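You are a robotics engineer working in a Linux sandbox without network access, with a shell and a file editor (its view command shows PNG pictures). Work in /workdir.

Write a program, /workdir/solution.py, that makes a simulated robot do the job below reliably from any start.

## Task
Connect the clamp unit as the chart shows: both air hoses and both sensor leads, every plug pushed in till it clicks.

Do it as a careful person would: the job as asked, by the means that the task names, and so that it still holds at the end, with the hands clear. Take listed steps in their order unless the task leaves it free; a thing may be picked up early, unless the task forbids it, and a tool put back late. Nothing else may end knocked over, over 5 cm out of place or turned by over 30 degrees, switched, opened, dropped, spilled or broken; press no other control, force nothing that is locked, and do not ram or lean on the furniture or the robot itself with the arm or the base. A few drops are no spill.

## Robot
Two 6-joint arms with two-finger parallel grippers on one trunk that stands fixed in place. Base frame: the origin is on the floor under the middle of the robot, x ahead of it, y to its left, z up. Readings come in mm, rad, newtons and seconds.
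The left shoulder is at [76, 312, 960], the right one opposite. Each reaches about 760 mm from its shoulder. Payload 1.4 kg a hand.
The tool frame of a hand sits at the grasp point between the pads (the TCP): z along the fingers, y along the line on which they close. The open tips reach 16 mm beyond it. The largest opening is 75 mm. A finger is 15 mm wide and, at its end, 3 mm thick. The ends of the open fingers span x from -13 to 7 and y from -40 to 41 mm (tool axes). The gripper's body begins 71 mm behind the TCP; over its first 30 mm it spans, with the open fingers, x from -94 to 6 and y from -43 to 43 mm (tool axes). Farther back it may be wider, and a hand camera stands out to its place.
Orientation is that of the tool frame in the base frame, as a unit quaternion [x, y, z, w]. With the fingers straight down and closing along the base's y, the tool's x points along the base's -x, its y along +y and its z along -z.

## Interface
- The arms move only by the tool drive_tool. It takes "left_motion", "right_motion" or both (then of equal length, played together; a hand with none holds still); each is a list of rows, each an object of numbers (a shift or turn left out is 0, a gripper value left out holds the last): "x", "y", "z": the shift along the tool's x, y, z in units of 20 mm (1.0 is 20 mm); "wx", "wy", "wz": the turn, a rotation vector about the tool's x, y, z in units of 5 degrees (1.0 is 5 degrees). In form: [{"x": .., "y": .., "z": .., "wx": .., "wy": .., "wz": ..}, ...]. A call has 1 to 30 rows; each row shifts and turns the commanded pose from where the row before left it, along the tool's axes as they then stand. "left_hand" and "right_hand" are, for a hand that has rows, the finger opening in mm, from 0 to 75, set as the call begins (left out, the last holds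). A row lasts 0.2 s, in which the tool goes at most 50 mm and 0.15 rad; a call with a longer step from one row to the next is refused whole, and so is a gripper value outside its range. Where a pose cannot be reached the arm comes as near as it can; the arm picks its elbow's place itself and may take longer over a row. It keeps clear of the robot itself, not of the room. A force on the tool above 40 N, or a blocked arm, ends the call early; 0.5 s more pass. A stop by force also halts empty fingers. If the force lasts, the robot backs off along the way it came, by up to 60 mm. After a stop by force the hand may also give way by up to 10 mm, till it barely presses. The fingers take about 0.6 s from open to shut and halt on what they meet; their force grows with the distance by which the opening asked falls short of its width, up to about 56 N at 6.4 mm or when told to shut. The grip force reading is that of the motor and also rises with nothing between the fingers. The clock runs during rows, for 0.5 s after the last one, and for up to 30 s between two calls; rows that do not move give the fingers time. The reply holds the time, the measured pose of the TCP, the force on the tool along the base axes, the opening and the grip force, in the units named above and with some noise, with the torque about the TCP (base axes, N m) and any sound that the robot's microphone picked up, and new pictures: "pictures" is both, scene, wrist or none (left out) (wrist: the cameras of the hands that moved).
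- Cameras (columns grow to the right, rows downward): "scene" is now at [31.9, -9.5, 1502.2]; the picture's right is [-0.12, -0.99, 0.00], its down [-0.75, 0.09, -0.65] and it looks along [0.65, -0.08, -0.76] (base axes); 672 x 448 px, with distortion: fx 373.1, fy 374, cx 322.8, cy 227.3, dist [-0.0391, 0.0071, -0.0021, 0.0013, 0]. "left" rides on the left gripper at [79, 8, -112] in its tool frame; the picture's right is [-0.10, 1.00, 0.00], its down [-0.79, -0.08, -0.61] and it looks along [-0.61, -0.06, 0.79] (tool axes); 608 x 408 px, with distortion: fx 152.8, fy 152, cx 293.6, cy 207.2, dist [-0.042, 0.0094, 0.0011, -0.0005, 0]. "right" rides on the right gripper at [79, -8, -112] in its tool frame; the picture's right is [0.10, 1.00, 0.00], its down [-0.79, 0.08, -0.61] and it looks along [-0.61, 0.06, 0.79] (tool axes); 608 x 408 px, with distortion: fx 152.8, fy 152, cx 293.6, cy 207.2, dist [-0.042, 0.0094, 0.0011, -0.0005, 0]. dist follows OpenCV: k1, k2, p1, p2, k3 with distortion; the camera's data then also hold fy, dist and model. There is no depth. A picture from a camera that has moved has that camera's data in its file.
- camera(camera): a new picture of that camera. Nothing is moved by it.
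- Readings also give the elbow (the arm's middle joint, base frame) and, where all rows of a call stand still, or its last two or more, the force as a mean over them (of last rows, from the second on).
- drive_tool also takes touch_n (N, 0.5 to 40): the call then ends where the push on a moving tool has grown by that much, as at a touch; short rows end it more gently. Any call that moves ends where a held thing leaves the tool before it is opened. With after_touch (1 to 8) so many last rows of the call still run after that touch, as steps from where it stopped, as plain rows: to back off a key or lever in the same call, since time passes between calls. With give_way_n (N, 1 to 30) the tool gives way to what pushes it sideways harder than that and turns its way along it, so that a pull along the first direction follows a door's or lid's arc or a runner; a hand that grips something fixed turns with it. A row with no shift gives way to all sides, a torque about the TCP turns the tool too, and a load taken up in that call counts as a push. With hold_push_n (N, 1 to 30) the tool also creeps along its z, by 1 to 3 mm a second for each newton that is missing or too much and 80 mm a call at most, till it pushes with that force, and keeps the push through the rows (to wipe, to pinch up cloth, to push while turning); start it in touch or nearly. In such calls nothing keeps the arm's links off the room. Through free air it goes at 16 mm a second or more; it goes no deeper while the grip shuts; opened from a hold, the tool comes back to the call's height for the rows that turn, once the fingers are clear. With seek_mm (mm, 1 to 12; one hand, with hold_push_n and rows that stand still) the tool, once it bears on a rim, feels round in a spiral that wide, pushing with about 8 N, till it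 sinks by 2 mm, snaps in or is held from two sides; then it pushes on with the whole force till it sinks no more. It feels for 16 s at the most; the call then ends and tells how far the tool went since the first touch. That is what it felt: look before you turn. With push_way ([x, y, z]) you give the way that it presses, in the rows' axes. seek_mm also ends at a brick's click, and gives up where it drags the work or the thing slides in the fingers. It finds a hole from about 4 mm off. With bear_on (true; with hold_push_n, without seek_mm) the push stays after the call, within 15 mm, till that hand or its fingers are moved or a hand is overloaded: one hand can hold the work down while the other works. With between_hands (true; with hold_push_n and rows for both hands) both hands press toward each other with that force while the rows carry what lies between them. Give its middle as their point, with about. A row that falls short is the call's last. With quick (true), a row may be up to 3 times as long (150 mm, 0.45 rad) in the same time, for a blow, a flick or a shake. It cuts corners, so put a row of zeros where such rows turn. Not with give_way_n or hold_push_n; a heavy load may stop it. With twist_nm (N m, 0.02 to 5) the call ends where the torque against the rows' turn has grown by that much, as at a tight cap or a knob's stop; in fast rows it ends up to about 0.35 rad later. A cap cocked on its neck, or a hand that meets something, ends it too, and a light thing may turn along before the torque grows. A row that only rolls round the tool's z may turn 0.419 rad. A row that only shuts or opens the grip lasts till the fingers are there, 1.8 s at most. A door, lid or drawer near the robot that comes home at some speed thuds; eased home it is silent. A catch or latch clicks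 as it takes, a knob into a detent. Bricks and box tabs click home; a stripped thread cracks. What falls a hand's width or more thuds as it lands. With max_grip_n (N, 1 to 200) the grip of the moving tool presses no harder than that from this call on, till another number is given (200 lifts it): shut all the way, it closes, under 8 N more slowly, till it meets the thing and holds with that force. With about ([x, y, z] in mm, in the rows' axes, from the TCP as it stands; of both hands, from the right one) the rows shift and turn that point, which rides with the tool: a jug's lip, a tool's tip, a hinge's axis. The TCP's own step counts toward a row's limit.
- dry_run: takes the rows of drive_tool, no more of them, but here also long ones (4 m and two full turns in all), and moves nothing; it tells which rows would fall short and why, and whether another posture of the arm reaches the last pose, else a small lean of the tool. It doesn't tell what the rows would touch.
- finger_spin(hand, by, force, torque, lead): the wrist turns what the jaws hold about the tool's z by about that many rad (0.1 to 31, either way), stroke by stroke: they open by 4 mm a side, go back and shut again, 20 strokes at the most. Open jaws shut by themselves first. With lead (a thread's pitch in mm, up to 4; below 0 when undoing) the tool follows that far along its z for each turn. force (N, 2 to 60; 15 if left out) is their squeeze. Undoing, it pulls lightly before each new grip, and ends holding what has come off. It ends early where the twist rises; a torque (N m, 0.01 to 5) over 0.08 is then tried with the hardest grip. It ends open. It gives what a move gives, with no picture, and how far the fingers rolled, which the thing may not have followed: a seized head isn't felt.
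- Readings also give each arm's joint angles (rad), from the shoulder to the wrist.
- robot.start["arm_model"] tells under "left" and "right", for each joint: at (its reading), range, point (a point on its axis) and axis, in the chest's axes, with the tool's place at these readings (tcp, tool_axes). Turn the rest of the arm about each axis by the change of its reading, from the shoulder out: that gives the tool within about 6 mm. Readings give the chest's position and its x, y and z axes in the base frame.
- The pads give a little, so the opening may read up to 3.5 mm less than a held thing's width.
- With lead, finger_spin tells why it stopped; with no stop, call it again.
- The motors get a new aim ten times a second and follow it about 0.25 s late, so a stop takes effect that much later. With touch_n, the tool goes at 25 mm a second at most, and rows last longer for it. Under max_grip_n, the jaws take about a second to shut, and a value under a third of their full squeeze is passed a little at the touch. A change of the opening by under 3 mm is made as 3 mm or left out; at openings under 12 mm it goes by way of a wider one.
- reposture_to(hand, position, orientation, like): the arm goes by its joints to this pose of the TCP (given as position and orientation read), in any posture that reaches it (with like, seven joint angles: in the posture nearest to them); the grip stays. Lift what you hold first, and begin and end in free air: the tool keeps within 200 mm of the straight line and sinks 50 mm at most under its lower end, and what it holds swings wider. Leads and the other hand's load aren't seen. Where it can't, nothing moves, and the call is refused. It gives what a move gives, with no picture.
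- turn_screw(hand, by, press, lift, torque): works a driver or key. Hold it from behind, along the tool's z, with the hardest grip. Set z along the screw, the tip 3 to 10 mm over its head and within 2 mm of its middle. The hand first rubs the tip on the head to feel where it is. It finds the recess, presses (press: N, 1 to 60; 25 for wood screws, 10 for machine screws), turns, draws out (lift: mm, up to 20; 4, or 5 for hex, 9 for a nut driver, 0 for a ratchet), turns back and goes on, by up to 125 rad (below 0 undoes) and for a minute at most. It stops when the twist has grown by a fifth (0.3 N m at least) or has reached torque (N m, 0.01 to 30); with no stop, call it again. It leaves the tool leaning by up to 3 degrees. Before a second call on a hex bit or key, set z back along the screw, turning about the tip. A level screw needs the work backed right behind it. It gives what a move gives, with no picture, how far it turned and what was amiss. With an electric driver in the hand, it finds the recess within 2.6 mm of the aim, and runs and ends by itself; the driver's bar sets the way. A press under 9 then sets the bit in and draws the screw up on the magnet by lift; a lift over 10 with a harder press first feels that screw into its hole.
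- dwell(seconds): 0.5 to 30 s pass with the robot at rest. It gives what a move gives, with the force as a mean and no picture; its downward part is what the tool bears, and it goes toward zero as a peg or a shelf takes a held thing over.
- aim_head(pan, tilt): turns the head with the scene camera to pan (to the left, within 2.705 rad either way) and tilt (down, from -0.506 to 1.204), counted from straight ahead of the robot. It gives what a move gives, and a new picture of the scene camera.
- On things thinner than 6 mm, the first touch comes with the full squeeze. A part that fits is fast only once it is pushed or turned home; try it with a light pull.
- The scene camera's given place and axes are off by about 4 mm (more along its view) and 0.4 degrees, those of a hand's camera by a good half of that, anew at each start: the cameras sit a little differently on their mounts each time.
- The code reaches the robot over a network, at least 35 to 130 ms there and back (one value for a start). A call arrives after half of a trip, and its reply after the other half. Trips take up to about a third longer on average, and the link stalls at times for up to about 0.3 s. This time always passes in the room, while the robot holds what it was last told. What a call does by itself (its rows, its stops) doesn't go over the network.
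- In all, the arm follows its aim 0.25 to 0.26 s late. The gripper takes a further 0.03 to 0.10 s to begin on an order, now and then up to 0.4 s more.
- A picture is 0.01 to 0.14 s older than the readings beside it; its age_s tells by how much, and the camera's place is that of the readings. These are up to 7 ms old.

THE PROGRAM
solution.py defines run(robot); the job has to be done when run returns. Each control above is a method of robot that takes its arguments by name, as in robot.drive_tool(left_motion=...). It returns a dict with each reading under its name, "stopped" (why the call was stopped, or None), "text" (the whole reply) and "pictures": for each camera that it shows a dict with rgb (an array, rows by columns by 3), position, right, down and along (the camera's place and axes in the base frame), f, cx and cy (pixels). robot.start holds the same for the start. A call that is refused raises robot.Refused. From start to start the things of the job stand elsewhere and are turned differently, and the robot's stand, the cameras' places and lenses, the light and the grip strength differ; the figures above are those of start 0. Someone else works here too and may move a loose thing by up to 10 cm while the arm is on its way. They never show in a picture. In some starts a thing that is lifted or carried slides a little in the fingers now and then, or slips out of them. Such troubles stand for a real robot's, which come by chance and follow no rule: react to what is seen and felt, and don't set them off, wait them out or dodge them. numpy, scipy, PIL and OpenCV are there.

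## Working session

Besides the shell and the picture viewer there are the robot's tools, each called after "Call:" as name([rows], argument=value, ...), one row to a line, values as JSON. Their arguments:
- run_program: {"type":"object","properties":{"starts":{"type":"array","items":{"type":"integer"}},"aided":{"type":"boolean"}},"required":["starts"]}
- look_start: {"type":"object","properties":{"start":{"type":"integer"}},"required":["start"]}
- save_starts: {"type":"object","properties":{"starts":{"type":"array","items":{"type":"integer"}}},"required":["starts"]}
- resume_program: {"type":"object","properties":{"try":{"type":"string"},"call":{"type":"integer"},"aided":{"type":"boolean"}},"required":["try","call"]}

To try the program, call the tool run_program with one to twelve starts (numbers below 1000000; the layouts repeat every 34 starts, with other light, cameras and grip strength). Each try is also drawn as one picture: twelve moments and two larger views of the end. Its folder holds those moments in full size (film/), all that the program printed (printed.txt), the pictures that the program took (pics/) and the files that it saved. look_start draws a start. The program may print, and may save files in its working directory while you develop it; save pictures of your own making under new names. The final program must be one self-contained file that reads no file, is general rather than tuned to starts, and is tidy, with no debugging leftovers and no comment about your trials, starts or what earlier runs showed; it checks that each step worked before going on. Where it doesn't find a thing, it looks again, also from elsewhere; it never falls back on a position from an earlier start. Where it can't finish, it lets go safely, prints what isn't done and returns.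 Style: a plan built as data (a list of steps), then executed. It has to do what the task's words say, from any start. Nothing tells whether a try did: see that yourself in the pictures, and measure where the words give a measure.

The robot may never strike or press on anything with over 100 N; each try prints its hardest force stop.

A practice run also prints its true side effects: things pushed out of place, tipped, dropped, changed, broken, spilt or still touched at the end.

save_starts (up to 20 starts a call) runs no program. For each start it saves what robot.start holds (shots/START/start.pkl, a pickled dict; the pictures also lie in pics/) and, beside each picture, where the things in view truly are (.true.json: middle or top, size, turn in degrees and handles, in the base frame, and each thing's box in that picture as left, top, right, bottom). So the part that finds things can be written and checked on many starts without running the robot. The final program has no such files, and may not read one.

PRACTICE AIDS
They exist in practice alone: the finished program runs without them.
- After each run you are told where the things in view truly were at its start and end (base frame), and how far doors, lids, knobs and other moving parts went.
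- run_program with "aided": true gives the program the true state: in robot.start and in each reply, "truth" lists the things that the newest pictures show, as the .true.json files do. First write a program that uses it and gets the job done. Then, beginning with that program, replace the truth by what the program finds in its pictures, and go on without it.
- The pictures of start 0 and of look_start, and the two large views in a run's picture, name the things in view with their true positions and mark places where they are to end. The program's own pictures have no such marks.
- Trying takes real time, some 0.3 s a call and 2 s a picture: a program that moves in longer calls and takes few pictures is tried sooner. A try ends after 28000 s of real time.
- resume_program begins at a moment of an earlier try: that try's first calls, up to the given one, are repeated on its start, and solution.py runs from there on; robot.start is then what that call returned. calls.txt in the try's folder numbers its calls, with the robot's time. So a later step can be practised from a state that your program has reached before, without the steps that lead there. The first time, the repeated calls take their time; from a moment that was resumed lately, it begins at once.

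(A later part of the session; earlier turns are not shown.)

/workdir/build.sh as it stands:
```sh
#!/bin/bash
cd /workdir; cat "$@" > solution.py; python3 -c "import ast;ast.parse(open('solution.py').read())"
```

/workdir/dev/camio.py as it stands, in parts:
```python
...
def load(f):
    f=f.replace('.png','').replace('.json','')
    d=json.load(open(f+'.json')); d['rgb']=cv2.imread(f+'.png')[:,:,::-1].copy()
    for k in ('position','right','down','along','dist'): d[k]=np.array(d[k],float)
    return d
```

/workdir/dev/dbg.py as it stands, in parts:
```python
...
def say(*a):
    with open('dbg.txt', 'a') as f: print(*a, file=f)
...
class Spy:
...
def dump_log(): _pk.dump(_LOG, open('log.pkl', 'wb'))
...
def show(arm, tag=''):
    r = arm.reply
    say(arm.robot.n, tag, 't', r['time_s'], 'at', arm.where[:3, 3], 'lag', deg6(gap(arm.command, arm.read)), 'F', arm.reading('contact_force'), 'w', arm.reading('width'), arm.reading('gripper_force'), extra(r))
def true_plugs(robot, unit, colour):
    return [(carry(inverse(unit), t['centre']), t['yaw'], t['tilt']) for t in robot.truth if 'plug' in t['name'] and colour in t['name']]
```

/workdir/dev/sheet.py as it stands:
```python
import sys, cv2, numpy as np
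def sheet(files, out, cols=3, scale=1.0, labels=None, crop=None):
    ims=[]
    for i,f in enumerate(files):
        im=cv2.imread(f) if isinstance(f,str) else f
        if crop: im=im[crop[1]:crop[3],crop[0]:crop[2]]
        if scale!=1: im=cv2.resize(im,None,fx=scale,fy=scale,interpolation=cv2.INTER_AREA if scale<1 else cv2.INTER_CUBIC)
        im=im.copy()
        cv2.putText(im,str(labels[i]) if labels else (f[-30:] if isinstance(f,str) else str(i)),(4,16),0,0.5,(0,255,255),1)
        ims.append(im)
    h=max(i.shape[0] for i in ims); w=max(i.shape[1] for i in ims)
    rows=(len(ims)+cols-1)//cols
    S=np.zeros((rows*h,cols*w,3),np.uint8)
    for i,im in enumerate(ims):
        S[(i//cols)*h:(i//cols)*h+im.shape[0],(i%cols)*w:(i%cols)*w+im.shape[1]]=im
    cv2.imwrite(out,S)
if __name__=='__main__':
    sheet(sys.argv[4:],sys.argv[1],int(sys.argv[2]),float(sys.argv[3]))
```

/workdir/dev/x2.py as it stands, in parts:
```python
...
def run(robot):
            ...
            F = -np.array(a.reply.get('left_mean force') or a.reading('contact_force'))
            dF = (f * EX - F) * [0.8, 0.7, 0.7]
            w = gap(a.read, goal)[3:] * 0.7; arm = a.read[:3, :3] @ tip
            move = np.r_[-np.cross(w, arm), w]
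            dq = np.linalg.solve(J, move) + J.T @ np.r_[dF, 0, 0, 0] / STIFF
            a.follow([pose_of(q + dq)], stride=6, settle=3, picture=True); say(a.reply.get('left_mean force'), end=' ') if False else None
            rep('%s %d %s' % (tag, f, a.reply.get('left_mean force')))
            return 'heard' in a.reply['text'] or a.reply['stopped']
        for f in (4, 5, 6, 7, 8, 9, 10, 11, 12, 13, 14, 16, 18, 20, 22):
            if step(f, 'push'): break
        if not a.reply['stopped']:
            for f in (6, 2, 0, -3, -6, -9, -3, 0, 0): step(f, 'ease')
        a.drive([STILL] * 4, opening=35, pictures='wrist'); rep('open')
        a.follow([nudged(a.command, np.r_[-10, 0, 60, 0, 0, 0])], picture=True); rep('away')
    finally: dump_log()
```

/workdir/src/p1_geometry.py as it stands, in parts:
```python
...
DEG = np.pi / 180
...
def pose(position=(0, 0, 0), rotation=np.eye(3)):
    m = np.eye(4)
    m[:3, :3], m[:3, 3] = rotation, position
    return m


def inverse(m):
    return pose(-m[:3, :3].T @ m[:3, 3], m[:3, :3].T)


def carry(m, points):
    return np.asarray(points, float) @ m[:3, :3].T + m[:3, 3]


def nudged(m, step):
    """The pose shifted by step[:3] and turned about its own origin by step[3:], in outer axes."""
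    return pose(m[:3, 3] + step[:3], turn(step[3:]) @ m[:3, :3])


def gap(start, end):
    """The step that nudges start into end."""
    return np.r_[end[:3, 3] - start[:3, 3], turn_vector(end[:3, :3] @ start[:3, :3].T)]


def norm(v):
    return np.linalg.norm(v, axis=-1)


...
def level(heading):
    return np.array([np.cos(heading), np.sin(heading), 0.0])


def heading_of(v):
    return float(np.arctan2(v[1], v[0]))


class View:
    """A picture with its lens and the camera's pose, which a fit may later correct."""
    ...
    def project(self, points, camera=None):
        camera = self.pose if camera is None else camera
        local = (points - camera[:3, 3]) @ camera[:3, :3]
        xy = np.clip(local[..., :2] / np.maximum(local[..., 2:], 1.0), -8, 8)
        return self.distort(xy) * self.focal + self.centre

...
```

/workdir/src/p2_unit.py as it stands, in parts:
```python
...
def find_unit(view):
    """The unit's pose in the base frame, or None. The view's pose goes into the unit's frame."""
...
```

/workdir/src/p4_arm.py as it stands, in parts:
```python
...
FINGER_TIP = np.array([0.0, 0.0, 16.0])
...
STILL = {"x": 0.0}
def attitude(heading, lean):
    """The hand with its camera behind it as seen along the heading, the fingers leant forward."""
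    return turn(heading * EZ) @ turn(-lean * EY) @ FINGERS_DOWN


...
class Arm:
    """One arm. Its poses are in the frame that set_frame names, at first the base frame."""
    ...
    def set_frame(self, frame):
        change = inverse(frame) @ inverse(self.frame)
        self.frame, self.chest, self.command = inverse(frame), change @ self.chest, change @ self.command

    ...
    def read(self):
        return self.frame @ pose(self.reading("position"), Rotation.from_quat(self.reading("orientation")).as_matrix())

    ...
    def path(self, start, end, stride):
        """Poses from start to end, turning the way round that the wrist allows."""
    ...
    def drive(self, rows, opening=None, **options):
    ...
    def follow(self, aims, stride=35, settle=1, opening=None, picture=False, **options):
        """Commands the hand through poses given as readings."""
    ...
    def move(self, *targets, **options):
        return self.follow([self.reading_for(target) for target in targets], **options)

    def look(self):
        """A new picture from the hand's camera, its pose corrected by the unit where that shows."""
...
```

View /workdir/tmp/b.png

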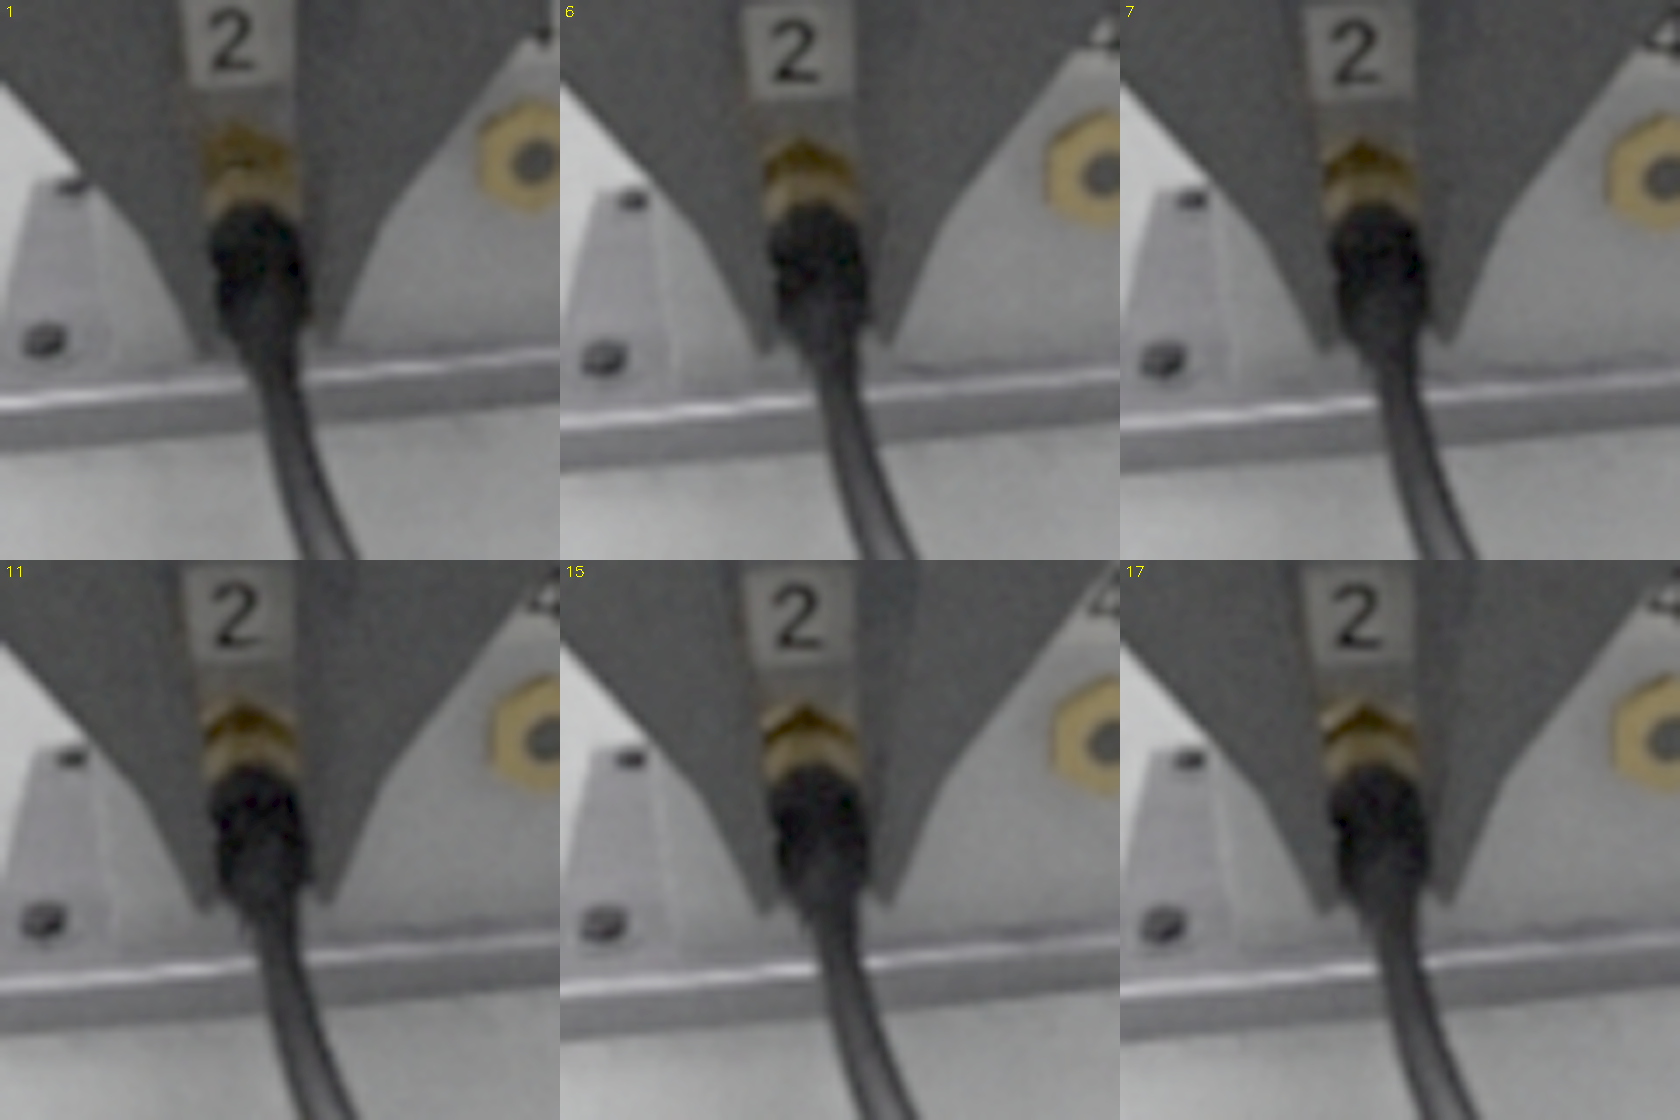

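```bash
cd /workdir && sed -i 's/for f in (4, 5, 6, 7, 8, 9, 10, 11, 12, 13, 14, 16, 18, 20, 22)/for f in (4, 5, 6, 7, 8, 9, 10, 13, 16, 19, 22, 24, 26, 28, 30, 32, 34)/; s/for f in (6, 2, 0, -3, -6, -9, -3, 0, 0)/for f in (12, 6, 2, 0, 0)/' dev/x2.py && ./build.sh src/p1_geometry.py src/p2_unit.py src/p4_arm.py dev/dbg.py dev/x2.py
```

```text
(no output)
```

Call:
resume_program(try="006_start5", call=16, aided=true)

```text
start 5: the program ran to its end; ended at 75 s after 23 calls; force stops 0; side effects: none; picture: runs/013_start5/film.png
truly, at the start (base frame, mm): blue air hose middle [553.0, 425.0, 744.0]; blue hose plug middle [452.0, 401.0, 747.0], turned -55.0 degrees; blue hose plug middle [495.0, 339.0, 747.0], turned -55.0 degrees; black air hose middle [344.0, 190.0, 744.0]; black hose plug middle [362.0, 379.0, 747.0], turned -5.0 degrees; black hose plug middle [327.0, 2.0, 747.0], turned -5.0 degrees; yellow sensor lead middle [318.0, -306.0, 744.0]; yellow sensor plug middle [322.0, -116.0, 747.0], turned -1.0 degrees; yellow sensor plug middle [314.0, -495.0, 747.0], turned -1.0 degrees; green sensor lead middle [631.0, -476.0, 744.0]; green sensor plug middle [530.0, -448.0, 747.0], turned -84.0 degrees; green sensor plug middle [538.0, -524.0, 747.0], turned -84.0 degrees
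truly, at the end (base frame, mm): blue air hose middle [553.0, 425.0, 744.0]; blue hose plug middle [452.0, 401.0, 747.0], turned -55.0 degrees; blue hose plug middle [495.0, 339.0, 747.0], turned -55.0 degrees; black air hose middle [320.0, 101.0, 760.0]; black hose plug middle [449.0, 195.0, 790.0], turned -91.0 degrees; black hose plug middle [287.0, -72.0, 747.0], turned 6.0 degrees; yellow sensor lead middle [318.0, -306.0, 744.0]; yellow sensor plug middle [322.0, -116.0, 747.0], turned -1.0 degrees; yellow sensor plug middle [314.0, -495.0, 747.0], turned -1.0 degrees; green sensor lead middle [631.0, -476.0, 744.0]; green sensor plug middle [530.0, -448.0, 747.0], turned -84.0 degrees; green sensor plug middle [538.0, -524.0, 747.0], turned -84.0 degrees
```

```bash
cd /workdir && cat runs/013_start5/dbg.txt | sed 's/  */ /g'
```

```text
 place [-0.7 0. 0.4 0. 0.1 -0.1] [-0.1 0.25 -0.2 0.7 -0.6 -0.6 ]
 place [ 0.5 0.2 -0.2 0. 0. 0. ] [-0.08 0.12 -0.18 0.91 -0.65 -0.68]
 step 40.0 [-1.6 0.7 -0.1 0.1 0.1 0.1] [-2.4, 0.9, 0.7] [0.03, -0.04, 0.04] [] 
 step 41.4 [-0.4 0.9 -0.3 -0.1 0.5 -0.2] [-1.5, 0.8, 0.4] [-0.01, 0.01, -0.01] [] 
push 4 [-3.08, -0.01, 2.46] 43.0 [ 0. 0.7 0.1 -0.2 0.3 -0.3] [-3.7, 0.3, 3.8] [0.0, -0.18, 0.08] [] ([438.0, 195.0, 790.0], -90.0, 90)
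push 5 [-0.88, -0.74, -2.21] 44.6 [ 1. 1.1 1. -0.2 -0.1 -0.2] [-1.7, -0.8, -1.7] [0.03, 0.11, 0.01] [] ([439.0, 195.0, 790.0], -89.0, 90)
push 6 [-3.43, 0.58, -3.26] 46.5 [ 2.1 -0.5 1.5 -0.2 -0.4 -0.3] [-3.4, 0.6, -2.8] [-0.03, 0.15, 0.06] [] ([439.0, 195.0, 790.0], -89.0, 91)
push 7 [-6.91, 0.97, -3.9] 48.1 [ 3. 0.3 1.6 0.1 -0.5 -0.1] [-6.4, 1.3, -3.2] [-0.03, 0.2, -0.03] [] ([439.0, 195.0, 790.0], -89.0, 91)
push 8 [-9.45, 0.09, -1.23] 49.6 [ 4.9 1.4 1.2 0.1 -0.5 0.1] [-9.1, -0.4, -0.7] [0.06, 0.1, -0.04] [] ([441.0, 195.0, 790.0], -89.0, 91)
push 9 [-8.53, -0.56, -1.8] 51.0 [ 4.8 1.5 1.4 0.2 -0.3 0.2] [-7.7, -0.9, -2.2] [-0.01, 0.08, 0.0] [] ([441.0, 195.0, 790.0], -90.0, 90)
push 10 [-8.89, 0.14, -0.67] 52.5 [ 5. 1.3 1.4 -0. -0.3 -0. ] [-8.4, 0.7, -0.8] [-0.01, 0.04, 0.0] [] ([441.0, 195.0, 790.0], -90.0, 90)
push 13 [-11.12, 0.05, -2.57] 54.3 [ 8.7 1.3 1.7 -0.2 -0.5 0.2] [-11.5, -0.4, -2.5] [0.01, 0.1, 0.01] [] ([444.0, 195.0, 790.0], -89.0, 90)
push 16 [-14.53, 1.18, -1.94] 56.1 [ 9.9 1.2 2.2 -0.1 -0.6 0.2] [-15.1, 1.6, -1.2] [-0.01, 0.13, 0.02] [] ([444.0, 195.0, 790.0], -90.0, 90)
push 19 [-16.64, -0.79, -3.55] 58.0 [11. 1.7 3. -0.4 -0.2 0.2] [-13.9, -0.2, -3.0] [-0.03, 0.2, 0.0] [] ([445.0, 195.0, 790.0], -91.0, 90)
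push 22 [-19.85, -0.3, -1.66] 59.8 [12.9 1.9 3.3 -0.3 -0.4 0.3] [-20.4, -1.5, -1.7] [-0.01, 0.2, -0.02] [] ([446.0, 195.0, 790.0], -91.0, 90)
push 24 [-18.15, -0.35, -7.78] 61.6 [17.5 1.4 4.3 -0.2 -1.1 0.4] [-17.9, 0.5, -6.6] [-0.02, 0.31, 0.04] ['heard: snap'] ([450.0, 195.0, 790.0], -91.0, 90)
ease 12 [-16.55, 0.58, 2.47] 64.3 [15.2 1.4 2.6 0.1 -0.1 0.3] [-16.9, 1.2, 3.4] [-0.01, -0.04, 0.09] [] ([450.0, 195.0, 790.0], -93.0, 89)
ease 6 [-8.92, -0.97, 2.49] 66.9 [13.3 1.6 1.6 0.2 0.5 0.2] [-9.5, -0.7, 1.2] [-0.04, -0.12, 0.02] [] ([450.0, 195.0, 790.0], -93.0, 89)
ease 2 [-1.56, -1.17, 2.35] 69.0 [11.8 1.2 1.3 0.1 0.5 -0.2] [-1.7, -0.1, 2.0] [-0.01, -0.1, 0.06] [] ([450.0, 195.0, 790.0], -92.0, 89)
ease 0 [-0.86, -0.68, 0.19] 70.4 [11.4 0.3 1.2 -0.2 0. -0.3] [-1.6, -0.6, -1.2] [0.0, 0.0, 0.07] [] ([449.0, 195.0, 790.0], -91.0, 90)
ease 0 [1.13, -0.04, 1.11] 71.8 [10.8 -1.1 0.9 -0.1 0. -0.5] [1.0, -0.6, 0.9] [-0.02, -0.04, 0.02] [] ([449.0, 195.0, 790.0], -91.0, 90)
open 73.5 [12. -1.7 1.9 -0.2 -0.1 -0.5] [-0.7, 1.3, -0.6] [-0.01, 0.02, -0.01] [] ([449.0, 195.0, 790.0], -91.0, 90)
away 74.7 [ 3.1 -2.8 59.1 -0.3 -0.6 -1. ] [0.0, 0.1, -1.0] [0.01, -0.03, -0.03] [] ([449.0, 195.0, 790.0], -91.0, 90)
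```

```bash
cd /workdir && cat > dev/x4.py <<'E'
def run(robot):
    robot = Spy(robot)
    try:
        arms = {n: Arm(robot, n) for n in ('left', 'right')}
        for a in arms.values(): a.move(pose([230, a.side * 470, 1000], attitude(0, 0)))
        view = View(robot.aim_head(pan=0.0, tilt=1.0)['pictures']['scene'])
        U = pose([463.3, -79.5, 740]); T = robot.truth
        for a in arms.values(): a.set_frame(U)
        L = 28 * DEG
        def hand(c, h, z, rev=False, lean=L):
            R = attitude(h + np.pi * rev, lean); p = np.r_[c[:2], z] + level(h) * (-10.5 if rev else -4.5)
            return pose(p - R @ FINGER_TIP, R)
        def head(tag):
            robot.camera(camera='scene'); say(tag, robot.n, true_plugs(robot, U, colour))
        def take(a, c, h, rev):
            a.move(hand(c, h, 70, rev), opening=35, picture=True); v = a.look(); show(a, 'hover %.2f' % v.share)
            a.move(hand(c, h, 22, rev), picture=True); v = a.look(); show(a, 'low %.2f' % v.share)
            a.follow([nudged(a.command, gap(v.hand, hand(c, h, 22, rev)))])
            a.follow([nudged(a.command, np.r_[0, 0, -30, 0, 0, 0])], touch_n=3, picture=True, settle=0, stride=5); show(a, 'touch')
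            a.drive([STILL] * 3, opening=0, pictures='wrist'); show(a, 'shut')
        for name, colour, y0, stage in (('left', 'blue', 225, np.array([40, 470])), ('right', 'green', -275, np.array([40, -440]))):
            a = arms[name]; robot.truth = T
            P = sorted(true_plugs(robot, U, colour), key=lambda p: a.side * p[0][1])
            a.move(pose([-70, y0, 90], attitude(0, L)), opening=35, picture=True); v = a.look(); show(a, 'cal %.2f' % v.share)
            c, yaw, _ = P[1]; h = (yaw - 90) * DEG
            take(a, c, h, True)
            a.move(hand(c, h, 40, True), picture=True); head('lift40')
            a.move(hand(c, h, 130, True), picture=True); head('lift130')
            h2 = -a.side * np.pi / 2; c2 = np.array([-40, a.side * 420])
            a.move(hand(c2, h2, 130, True), picture=True); head('turned'); show(a)
            a.move(hand(c2, h2, 15, True), picture=True); head('lowered')
            a.follow([nudged(a.command, np.r_[0, 0, -30, 0, 0, 0])], touch_n=3, settle=0, stride=5); show(a, 'touch')
            a.drive([STILL] * 3, opening=35); a.move(hand(c2, h2, 100, True), picture=True); head('released')
            P = true_plugs(robot, U, colour); c3 = min(P, key=lambda p: norm(p[0][:2] - c2))[0]
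            a.move(hand(c3, 0, 100)); take(a, c3, h2, False)
            a.move(hand(c3, h2, 130), picture=True); head('lift')
            c4 = np.array([-60, y0]); a.move(hand(c4, 0, 130), picture=True); head('over')
            c4 = np.array([-34, y0]); a.move(hand(c4, 0, 44), picture=True); head('front')
    finally: dump_log()
E
./build.sh src/p1_geometry.py src/p2_unit.py src/p4_arm.py dev/dbg.py dev/x4.py
```

```text
(no output)
```

Call:
run_program(starts=[5], aided=true)

```text
start 5: the program ran to its end; ended at 90 s after 63 calls; force stops 1, the hardest at 48 N; side effects: cu blue a is still touched; cu green b is still touched; picture: runs/014_start5/film.png
truly, at the start (base frame, mm): blue air hose middle [553.0, 425.0, 744.0]; blue hose plug middle [452.0, 401.0, 747.0], turned -55.0 degrees; blue hose plug middle [495.0, 339.0, 747.0], turned -55.0 degrees; black air hose middle [344.0, 190.0, 744.0]; black hose plug middle [362.0, 379.0, 747.0], turned -5.0 degrees; black hose plug middle [327.0, 2.0, 747.0], turned -5.0 degrees; yellow sensor lead middle [318.0, -306.0, 744.0]; yellow sensor plug middle [322.0, -116.0, 747.0], turned -1.0 degrees; yellow sensor plug middle [314.0, -495.0, 747.0], turned -1.0 degrees; green sensor lead middle [631.0, -476.0, 744.0]; green sensor plug middle [530.0, -448.0, 747.0], turned -84.0 degrees; green sensor plug middle [538.0, -524.0, 747.0], turned -84.0 degrees
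truly, at the end (base frame, mm): blue air hose middle [312.0, 176.0, 762.0]; blue hose plug middle [423.0, 151.0, 786.0], turned 91.0 degrees; blue hose plug middle [381.0, 254.0, 748.0], turned 115.0 degrees; black air hose middle [344.0, 190.0, 744.0]; black hose plug middle [362.0, 379.0, 747.0], turned -5.0 degrees; black hose plug middle [327.0, 2.0, 747.0], turned -5.0 degrees; yellow sensor lead middle [316.0, -306.0, 744.0]; yellow sensor plug middle [322.0, -116.0, 747.0], turned -1.0 degrees; yellow sensor plug middle [314.0, -495.0, 747.0], turned 2.0 degrees; green sensor lead middle [368.0, -415.0, 744.0]; green sensor plug middle [486.0, -471.0, 747.0], turned 81.0 degrees; green sensor plug middle [431.0, -349.0, 747.0], turned 80.0 degrees; connection chart middle [754.0, -135.0, 903.0], turned -94.0 degrees
```

```bash
cd /workdir && cat runs/014_start5/dbg.txt | sed 's/  */ /g; s/array//g' | cut -c1-190; python3 - <<'E'
import sys,glob; sys.path.insert(0,'dev')
from sheet import *
F=sorted(glob.glob('runs/014_start5/pics/*scene.png'))[2:]
sheet(F[:8],'tmp/a.png',4,1.5,crop=(40,120,350,330),labels=[f[-13:] for f in F[:8]])
sheet(F[8:],'tmp/b.png',4,1.5,crop=(350,110,660,320),labels=[f[-13:] for f in F[8:]])
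sheet(['tmp/a.png','tmp/b.png'],'tmp/a.png',1,labels='  ')
E
```

```text
4 cal 0.82 t 8.5 at [-70.34 226. 86.81] lag [-3.4 1.3 0.2 0.2 1. -0.8] F [-1.2, 1.1, -0.2] w 35.0 0.0 []
5 hover 0.79 t 11.7 at [ -7.3 484.38 86.52] lag [-0.2 1.6 1.9 0.3 -0.8 0.7] F [-1.2, -0.3, 0.0] w 35.0 0.0 []
6 low 0.69 t 13.1 at [-11.05 481.99 36.54] lag [-2.6 -0.6 1. -0.3 0.3 0.6] F [0.1, 0.1, 1.2] w 35.0 0.2 []
8 touch t 16.4 at [ -9.56 482.83 16.14] lag [0. 0. 0. 0. 0. 0.] F [-2.6, -0.4, 1.6] w 35.0 0.1 ["stopped in row 7 (left hand): the force on the tool changed by as much as was asked; the comm
9 shut t 17.8 at [ -9.77 482.73 16.04] lag [-0.2 -0.1 -0.1 0.1 0. -0.1] F [-0.2, -0.3, 2.4] w 12.7 51.8 []
lift40 11 [(([-10.3, 481.5, 43. ]), -56.0, 90), (([ 33.7, 416.5, 7. ]), -55.0, 90)]
lift130 13 [(([-10.3, 481.5, 134. ]), -56.0, 90), (([ 57.7, 437.5, 15. ]), -3.0, 66)]
turned 15 [(([-40.3, 423.5, 136. ]), -2.0, 92), (([ 37.7, 436.5, 13. ]), 49.0, 69)]
15 t 23.2 at [-37.55 421.74 143.95] lag [ 2.4 -1.3 -0.1 -0.9 -0.7 -1.6] F [0.0, -0.4, 0.2] w 12.6 52.2 []
lowered 17 [(([-42.3, 422.5, 21. ]), -2.0, 92), (([ 34.7, 433.5, 7. ]), 3.0, 90)]
18 touch t 26.7 at [-40.47 422.36 15.29] lag [0. 0. 0. 0. 0. 0.] F [0.6, -0.5, 2.2] w 12.6 51.6 ["stopped in row 5 (left hand): the force on the tool changed by as much as was asked; the com
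released 21 [(([-42.3, 422.5, 7. ]), 2.0, 90), (([ 33.7, 433.5, 7. ]), 3.0, 90)]
23 hover 0.67 t 36.1 at [-41.26 434.33 85.63] lag [ 1.7 -0. 1.1 -0.2 -1.1 1.2] F [-2.3, -1.1, 0.5] w 34.6 0.0 []
24 low 0.81 t 37.6 at [-40.36 434. 38.36] lag [ 2.1 -0.5 2.7 -0.3 -0.6 0.3] F [-0.3, -0.1, 0.6] w 34.6 0.1 []
26 touch t 40.8 at [-41.71 433.83 16.2 ] lag [0. 0. 0. 0. 0. 0.] F [0.9, -0.1, 2.1] w 34.6 0.1 ["stopped in row 7 (left hand): the force on the tool changed by as much as was asked; the comm
27 shut t 42.2 at [-42. 433.53 15.99] lag [-0.3 -0.3 -0.2 0.2 0. 0.1] F [2.6, 0.7, 1.5] w 12.6 52.1 []
lift 29 [(([-44.3, 423.5, 131. ]), 2.0, 89), (([ 34.7, 437.5, 13. ]), 52.0, 70)]
over 31 [(([-65.3, 225.5, 133. ]), 89.0, 90), (([-89.3, 327.5, 12. ]), 152.0, 71)]
front 33 [(([-40.3, 229.5, 47. ]), 91.0, 90), (([-82.3, 332.5, 8. ]), 114.0, 89)]
34 cal 0.80 t 51.3 at [ -69.67 -274.6 88.8 ] lag [-3.2 -1.5 -0.6 0.1 0.8 -0.1] F [-0.5, -0.2, 1.1] w 35.0 0.0 []
35 hover 0.85 t 53.8 at [ 78.89 -450.02 83.14] lag [-1.6 -7.4 0. -0.8 -0. -1.4] F [-2.8, 2.2, -0.4] w 35.0 0.1 []
36 low 0.62 t 55.2 at [ 72.31 -448.97 37.57] lag [-5.3 -5.1 0.9 -0.1 0.8 -0.7] F [0.6, -0.2, 0.8] w 35.0 0.1 []
38 touch t 58.3 at [ 76.76 -444.06 18.12] lag [0. 0. 0. 0. 0. 0.] F [0.7, -1.6, 3.5] w 35.0 0.0 ["stopped in row 7 (right hand): the force on the tool changed by as much as was asked; the co
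39 shut t 59.7 at [ 76.76 -443.26 18.02] lag [ 0. 0.8 -0.1 0.4 -0.1 -0. ] F [-1.3, 0.9, 0.6] w 12.7 52.0 []
lift40 41 [(([ 66.7, -368.5, 7. ]), -84.0, 90), (([ 76.7, -446.5, 38. ]), -84.0, 90)]
lift130 43 [(([ 66.7, -364.5, 8. ]), -101.0, 87), (([ 76.7, -446.5, 128. ]), -84.0, 90)]
turned 45 [(([ 44.7, -387.5, 7. ]), 170.0, 90), (([ -42.3, -426.5, 128. ]), -179.0, 92)]
45 t 66.0 at [ -37.48 -422.37 140.04] lag [ 2.5 0.6 -4.1 0.7 -0.7 1.3] F [1.1, -0.7, 0.2] w 12.7 52.3 []
lowered 47 [(([ 34.7, -393.5, 7. ]), -179.0, 90), (([ -43.3, -425.5, 19. ]), -180.0, 92)]
48 touch t 69.5 at [ -41.29 -421.66 18.34] lag [0. 0. 0. 0. 0. 0.] F [-0.7, 0.4, 3.9] w 12.7 52.2 ["stopped in row 5 (right hand): the force on the tool changed by as much as was asked; the 
released 51 [(([ 34.7, -393.5, 7. ]), -179.0, 90), (([ -44.3, -423.5, 7. ]), -175.0, 90)]
53 hover 0.53 t 78.8 at [ -42.43 -430.66 89.56] lag [ 2. 1.5 4. 0.6 -0.7 -12.3] F [-2.6, 1.7, 0.7] w 34.8 0.0 ['right hand out of reach, approached as far as the arm can: row 11 (row 11: joi
54 low 0.37 t 80.3 at [ -44.48 -430.62 41.79] lag [ -0.4 4.9 5.8 1. 0. -11.7] F [-0.3, 0.5, 0.7] w 34.8 0.1 []
56 touch t 83.5 at [ -45.29 -429.57 17.45] lag [0. 0. 0. 0. 0. 0.] F [-1.7, 1.9, 0.9] w 34.8 0.0 ["stopped in row 7 (right hand): the force on the tool changed by as much as was asked; the c
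57 shut t 85.0 at [ -44.29 -429.47 17.55] lag [ 1. 0.1 0.1 -0.2 -0. 0.2] F [-1.7, 0.6, 0.0] w 12.7 52.2 []
lift 59 [(([ 33.7, -396.5, 7. ]), 177.0, 90), (([ -41.3, -420.5, 13. ]), 169.0, 90)]
over 61 [(([ 23.7, -391.5, 7. ]), 81.0, 90), (([ -33.3, -269.5, 15. ]), 81.0, 88)]
front 63 [(([ 22.7, -391.5, 7. ]), 81.0, 90), (([ -32.3, -269.5, 7. ]), 80.0, 90)]
```

View /workdir/tmp/a.png

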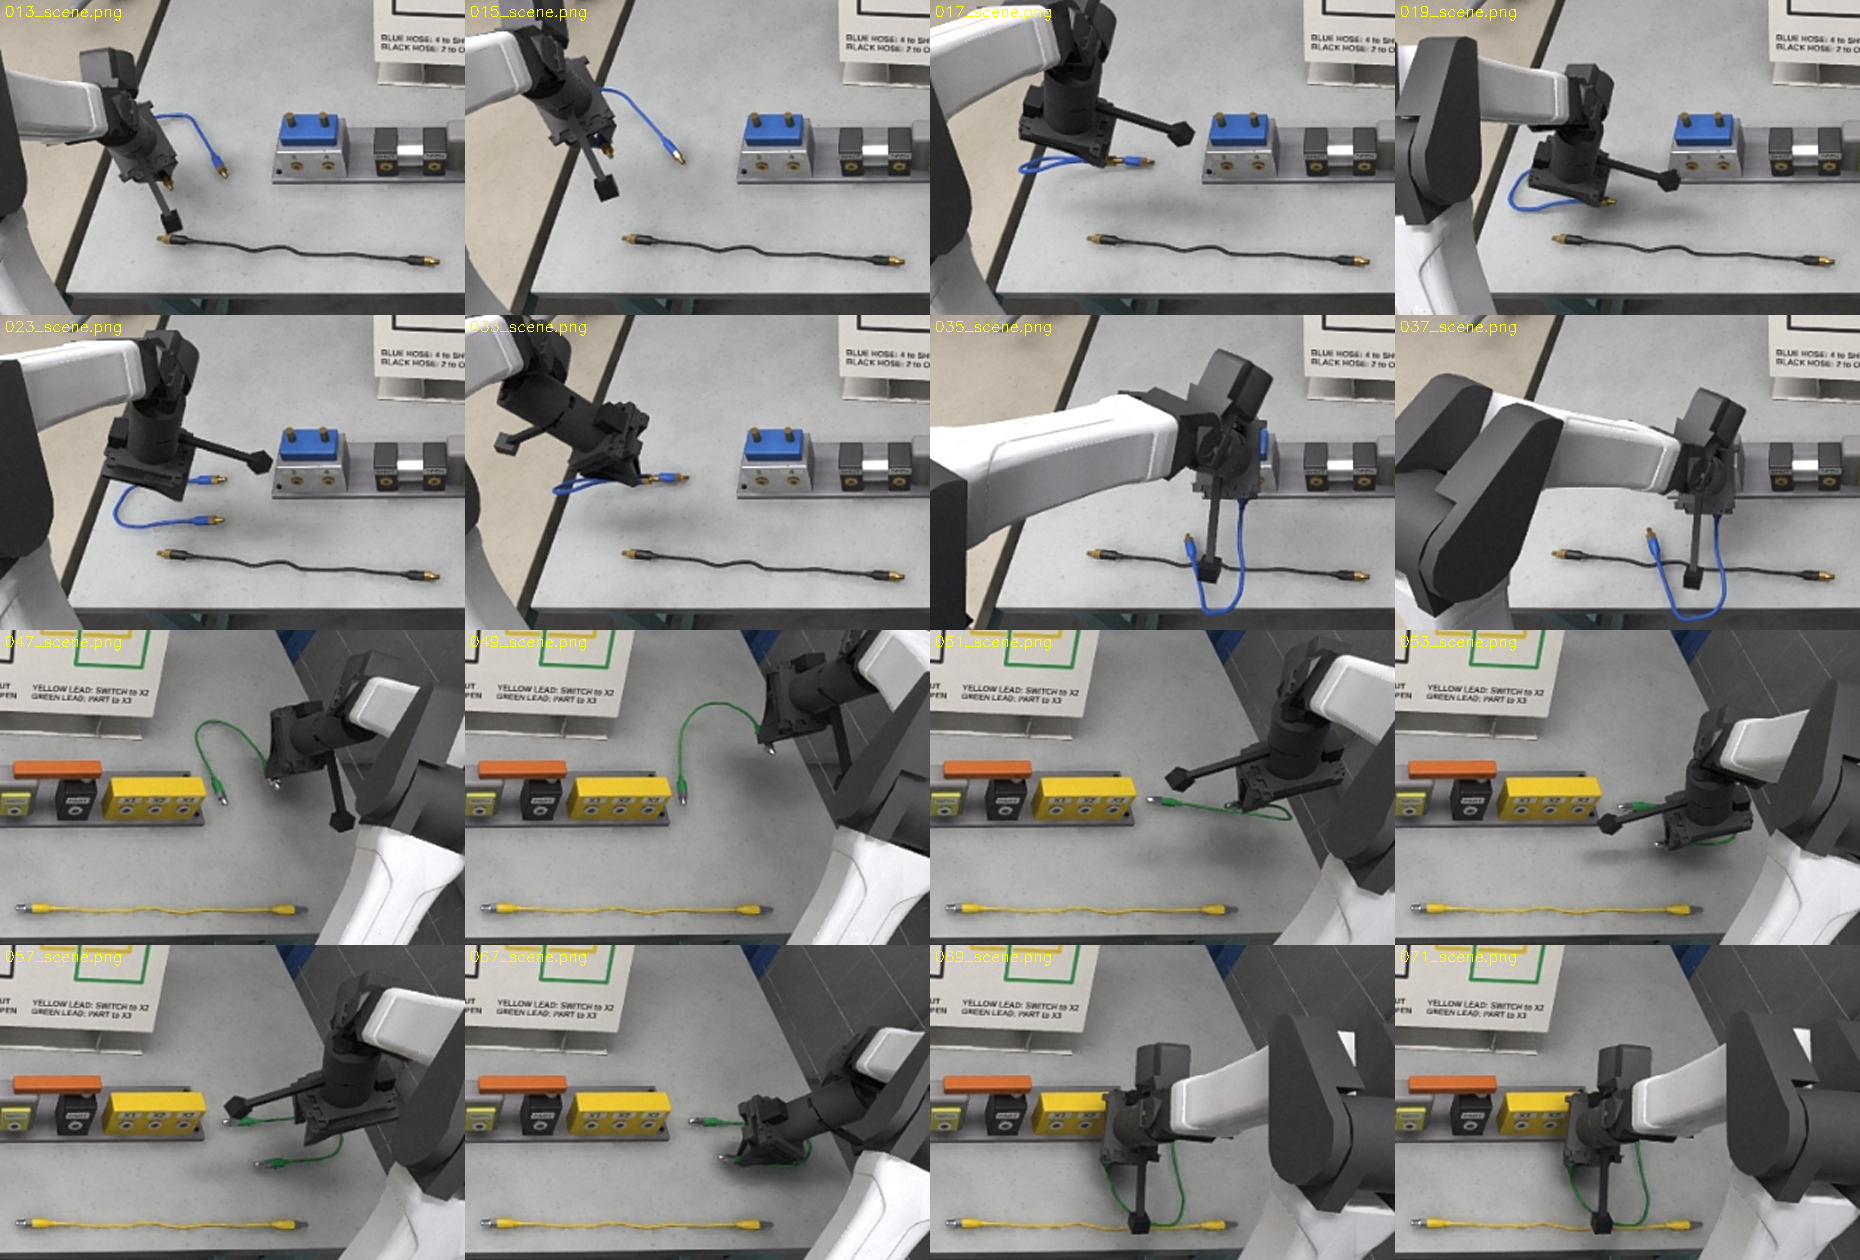

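```bash
cd /workdir && python3 - <<'E'
import pickle
L=pickle.load(open('runs/014_start5/log.pkl','rb'))
for i in (51,52,53,57,59,61):
    n,k,r=L[i]; print(i+1,len(k['right_motion']),r['right_position'],r['right_joint angles'],[l for l in r['text'].split('\n') if not l.startswith(('left_','right_','chest','head','time_s'))])
s=pickle.load(open('shots/5/start.pkl','rb')); print(s['arm_model']['right'])
E
```

```text
52 13 [402.8, -506.4, 855.6] [-0.595, 0.339, 0.0, 1.969, 0.38, 1.318, -0.504] ["right joints allow a turn about the tool's z of: [2.618, -1.571]"]
53 13 [417.2, -515.8, 829.1] [-0.635, 0.771, 0.0, 1.361, 1.204, 1.114, -2.032] ['right hand out of reach, approached as far as the arm can: row 11 (row 11: joint 6 at its end (1 is at the shoulder); short by 2.0 mm and 0.052 rad)', "right joints allow a turn about the tool's z of: [4.189, 0.0]"]
54 3 [415.0, -515.7, 781.4] [-0.632, 0.867, 0.0, 1.395, 1.107, 1.129, -2.046] ["right joints allow a turn about the tool's z of: [4.189, 0.0]"]
58 5 [417.0, -513.9, 763.7] [-0.625, 0.901, 0.0, 1.408, 1.056, 1.131, -2.049] ['right hand out of reach, approached as far as the arm can: row 1 (row 1: joint 6 at its end (1 is at the shoulder); short by 21.0 mm and 0.035 rad)', "right joints allow a turn about the tool's z of: [4.189, 0.0]"]
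60 13 [417.1, -347.1, 767.0] [-0.12, 0.436, 0.0, 2.288, -0.073, 1.609, 0.051] ["right joints allow a turn about the tool's z of: [2.094, -2.094]"]
62 4 [418.4, -348.0, 757.5] [-0.12, 0.476, 0.0, 2.272, -0.084, 1.611, 0.056] ["right joints allow a turn about the tool's z of: [2.094, -2.094]", 'stops so far: 1, the hardest at 48 N', 'stopped in row 3 (right hand): the force on the tool passed its limit at 48 N (the readings are from after the stop); the commanded pose is now the measured one']
{'at': [0.44506, 0.1138, 0.0, 1.56451, 1.45718, 1.57481, 0.43581], 'range': [[-2.58309, 3.01942], [-1.53589, 2.05949], [0.0, 0.0], [0.03491, 3.05433], [-1.53589, 1.53589], [0.03491, 3.10669], [-2.05949, 2.05949]], 'point': [[60.0, -300.0, -40.9], [78.0, -291.4, 0.0], [78.0, -291.4, 0.0], [105.1, -278.5, 262.3], [330.8, -170.8, 295.6], [366.8, -153.6, 221.9], [331.4, -170.7, 186.3]], 'axis': [[0.0, 0.0, 1.0], [-0.4306, 0.9026, 0.0], [0.0, 0.0, 0.0], [-0.4306, 0.9026, 0.0], [-0.4306, 0.9026, 0.0], [-0.9025, -0.4306, -0.0059], [0.0071, -0.0011, -1.0]], 'slides': [False, False, False, False, False, False, False], 'tcp': [288.4, -171.2, 55.0], 'tool_axes': [[-0.9999, -0.0094, -0.0071], [-0.0094, 1.0, -0.0012], [0.0071, -0.0011, -1.0]]}
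```

```bash
cd /workdir && export OMP_NUM_THREADS=1 && ls shots | tr '\n' ' '; ls shots/7 shots/7/pics; cat > dev/layouts.py <<'E'
import pickle,json,sys
exec(open('src/p1_geometry.py').read()+open('src/p2_unit.py').read())
out={}
for st in range(34):
    s=pickle.load(open(f'shots/{st}/start.pkl','rb')); v=View(s['pictures']['scene']); U=find_unit(v)
    T=json.load(open(f'shots/{st}/pics/000_scene.true.json'))
    if isinstance(T,dict): T=T['things']
    out[st]=(U,v.pose,T)
pickle.dump(out,open('tmp/layouts.pk','wb'))
E
time python3 dev/layouts.py
```

```text
0 1 10 11 12 13 14 15 16 17 18 19 2 20 21 22 23 24 25 26 27 28 29 3 30 31 32 33 34 35 4 5 6 7 8 9 shots/7:
pics
start.pkl

shots/7/pics:
000_left.json
000_left.png
000_left.true.json
000_right.json
000_right.png
000_right.true.json
000_scene.json
000_scene.png
000_scene.true.json
real	2m58.887s
user	2m51.115s
sys	0m7.287s
```

```bash
cd /workdir && export OMP_NUM_THREADS=1 && cat > tmp/lay2.py <<'E'
import pickle,json,sys; sys.path.insert(0,'dev')
exec(open('src/p1_geometry.py').read())
from sheet import sheet
D=pickle.load(open('tmp/layouts.pk','rb')); ims=[]
for st,(U,cam,T) in D.items():
    s=pickle.load(open(f'shots/{st}/start.pkl','rb')); p=s['pictures']['scene']; v=View(p); v.pose=cam
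    Y,X=np.meshgrid(np.arange(800,-800,-4),np.arange(380,-300,-4))
    px=v.project(np.stack([X,Y,0*X],-1).astype(float)).astype(np.float32)
    im=cv2.remap(p['rgb'][:,:,::-1].copy(),px[...,0],px[...,1],cv2.INTER_LINEAR)
    for y in (-600,0,600): cv2.line(im,((800-y)//4,0),((800-y)//4,8),(0,0,255))
    for x in (0,-200): cv2.line(im,(0,(380-x)//4),(12,(380-x)//4),(0,0,255))
    ims.append(im)
    col=np.median(im[:,130:270].astype(float).sum(2),1); g=col[:-2]-col[2:]; i=np.argmax(g[110:])+110
    f=lambda c:' '.join('(%d,%d,%d)'%(*carry(inverse(U),t['centre'])[:2],t['yaw']) for t in T if c in t['name'] and 'plug' in t['name'])
    print(st,'%d %d %.1f'%(U[0,3],U[1,3],heading_of(U[:3,0])/DEG),'edge',380-4*(i+1),'K',f('black'),'Y',f('yellow'),'B',f('blue'),'G',f('green'))
sheet(ims,'tmp/a.png',5,1)
E
python3 tmp/lay2.py
```

```text
0 514 23 0.2 edge -184 K (-56,301,-12) (-138,-67,-12) Y (-93,-73,-5) (-128,-451,-5) B (46,486,-62) (80,419,-62) G (-29,-393,-58) (11,-457,-58)Traceback (most recent call last):
  File "/workdir/tmp/lay2.py", line 15, in <module>
    print(st,'%d %d %.1f'%(U[0,3],U[1,3],heading_of(U[:3,0])/DEG),'edge',380-4*(i+1),'K',f('black'),'Y',f('yellow'),'B',f('blue'),'G',f('green'))
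                           ~^^^^^
TypeError: 'NoneType' object is not subscriptable
```

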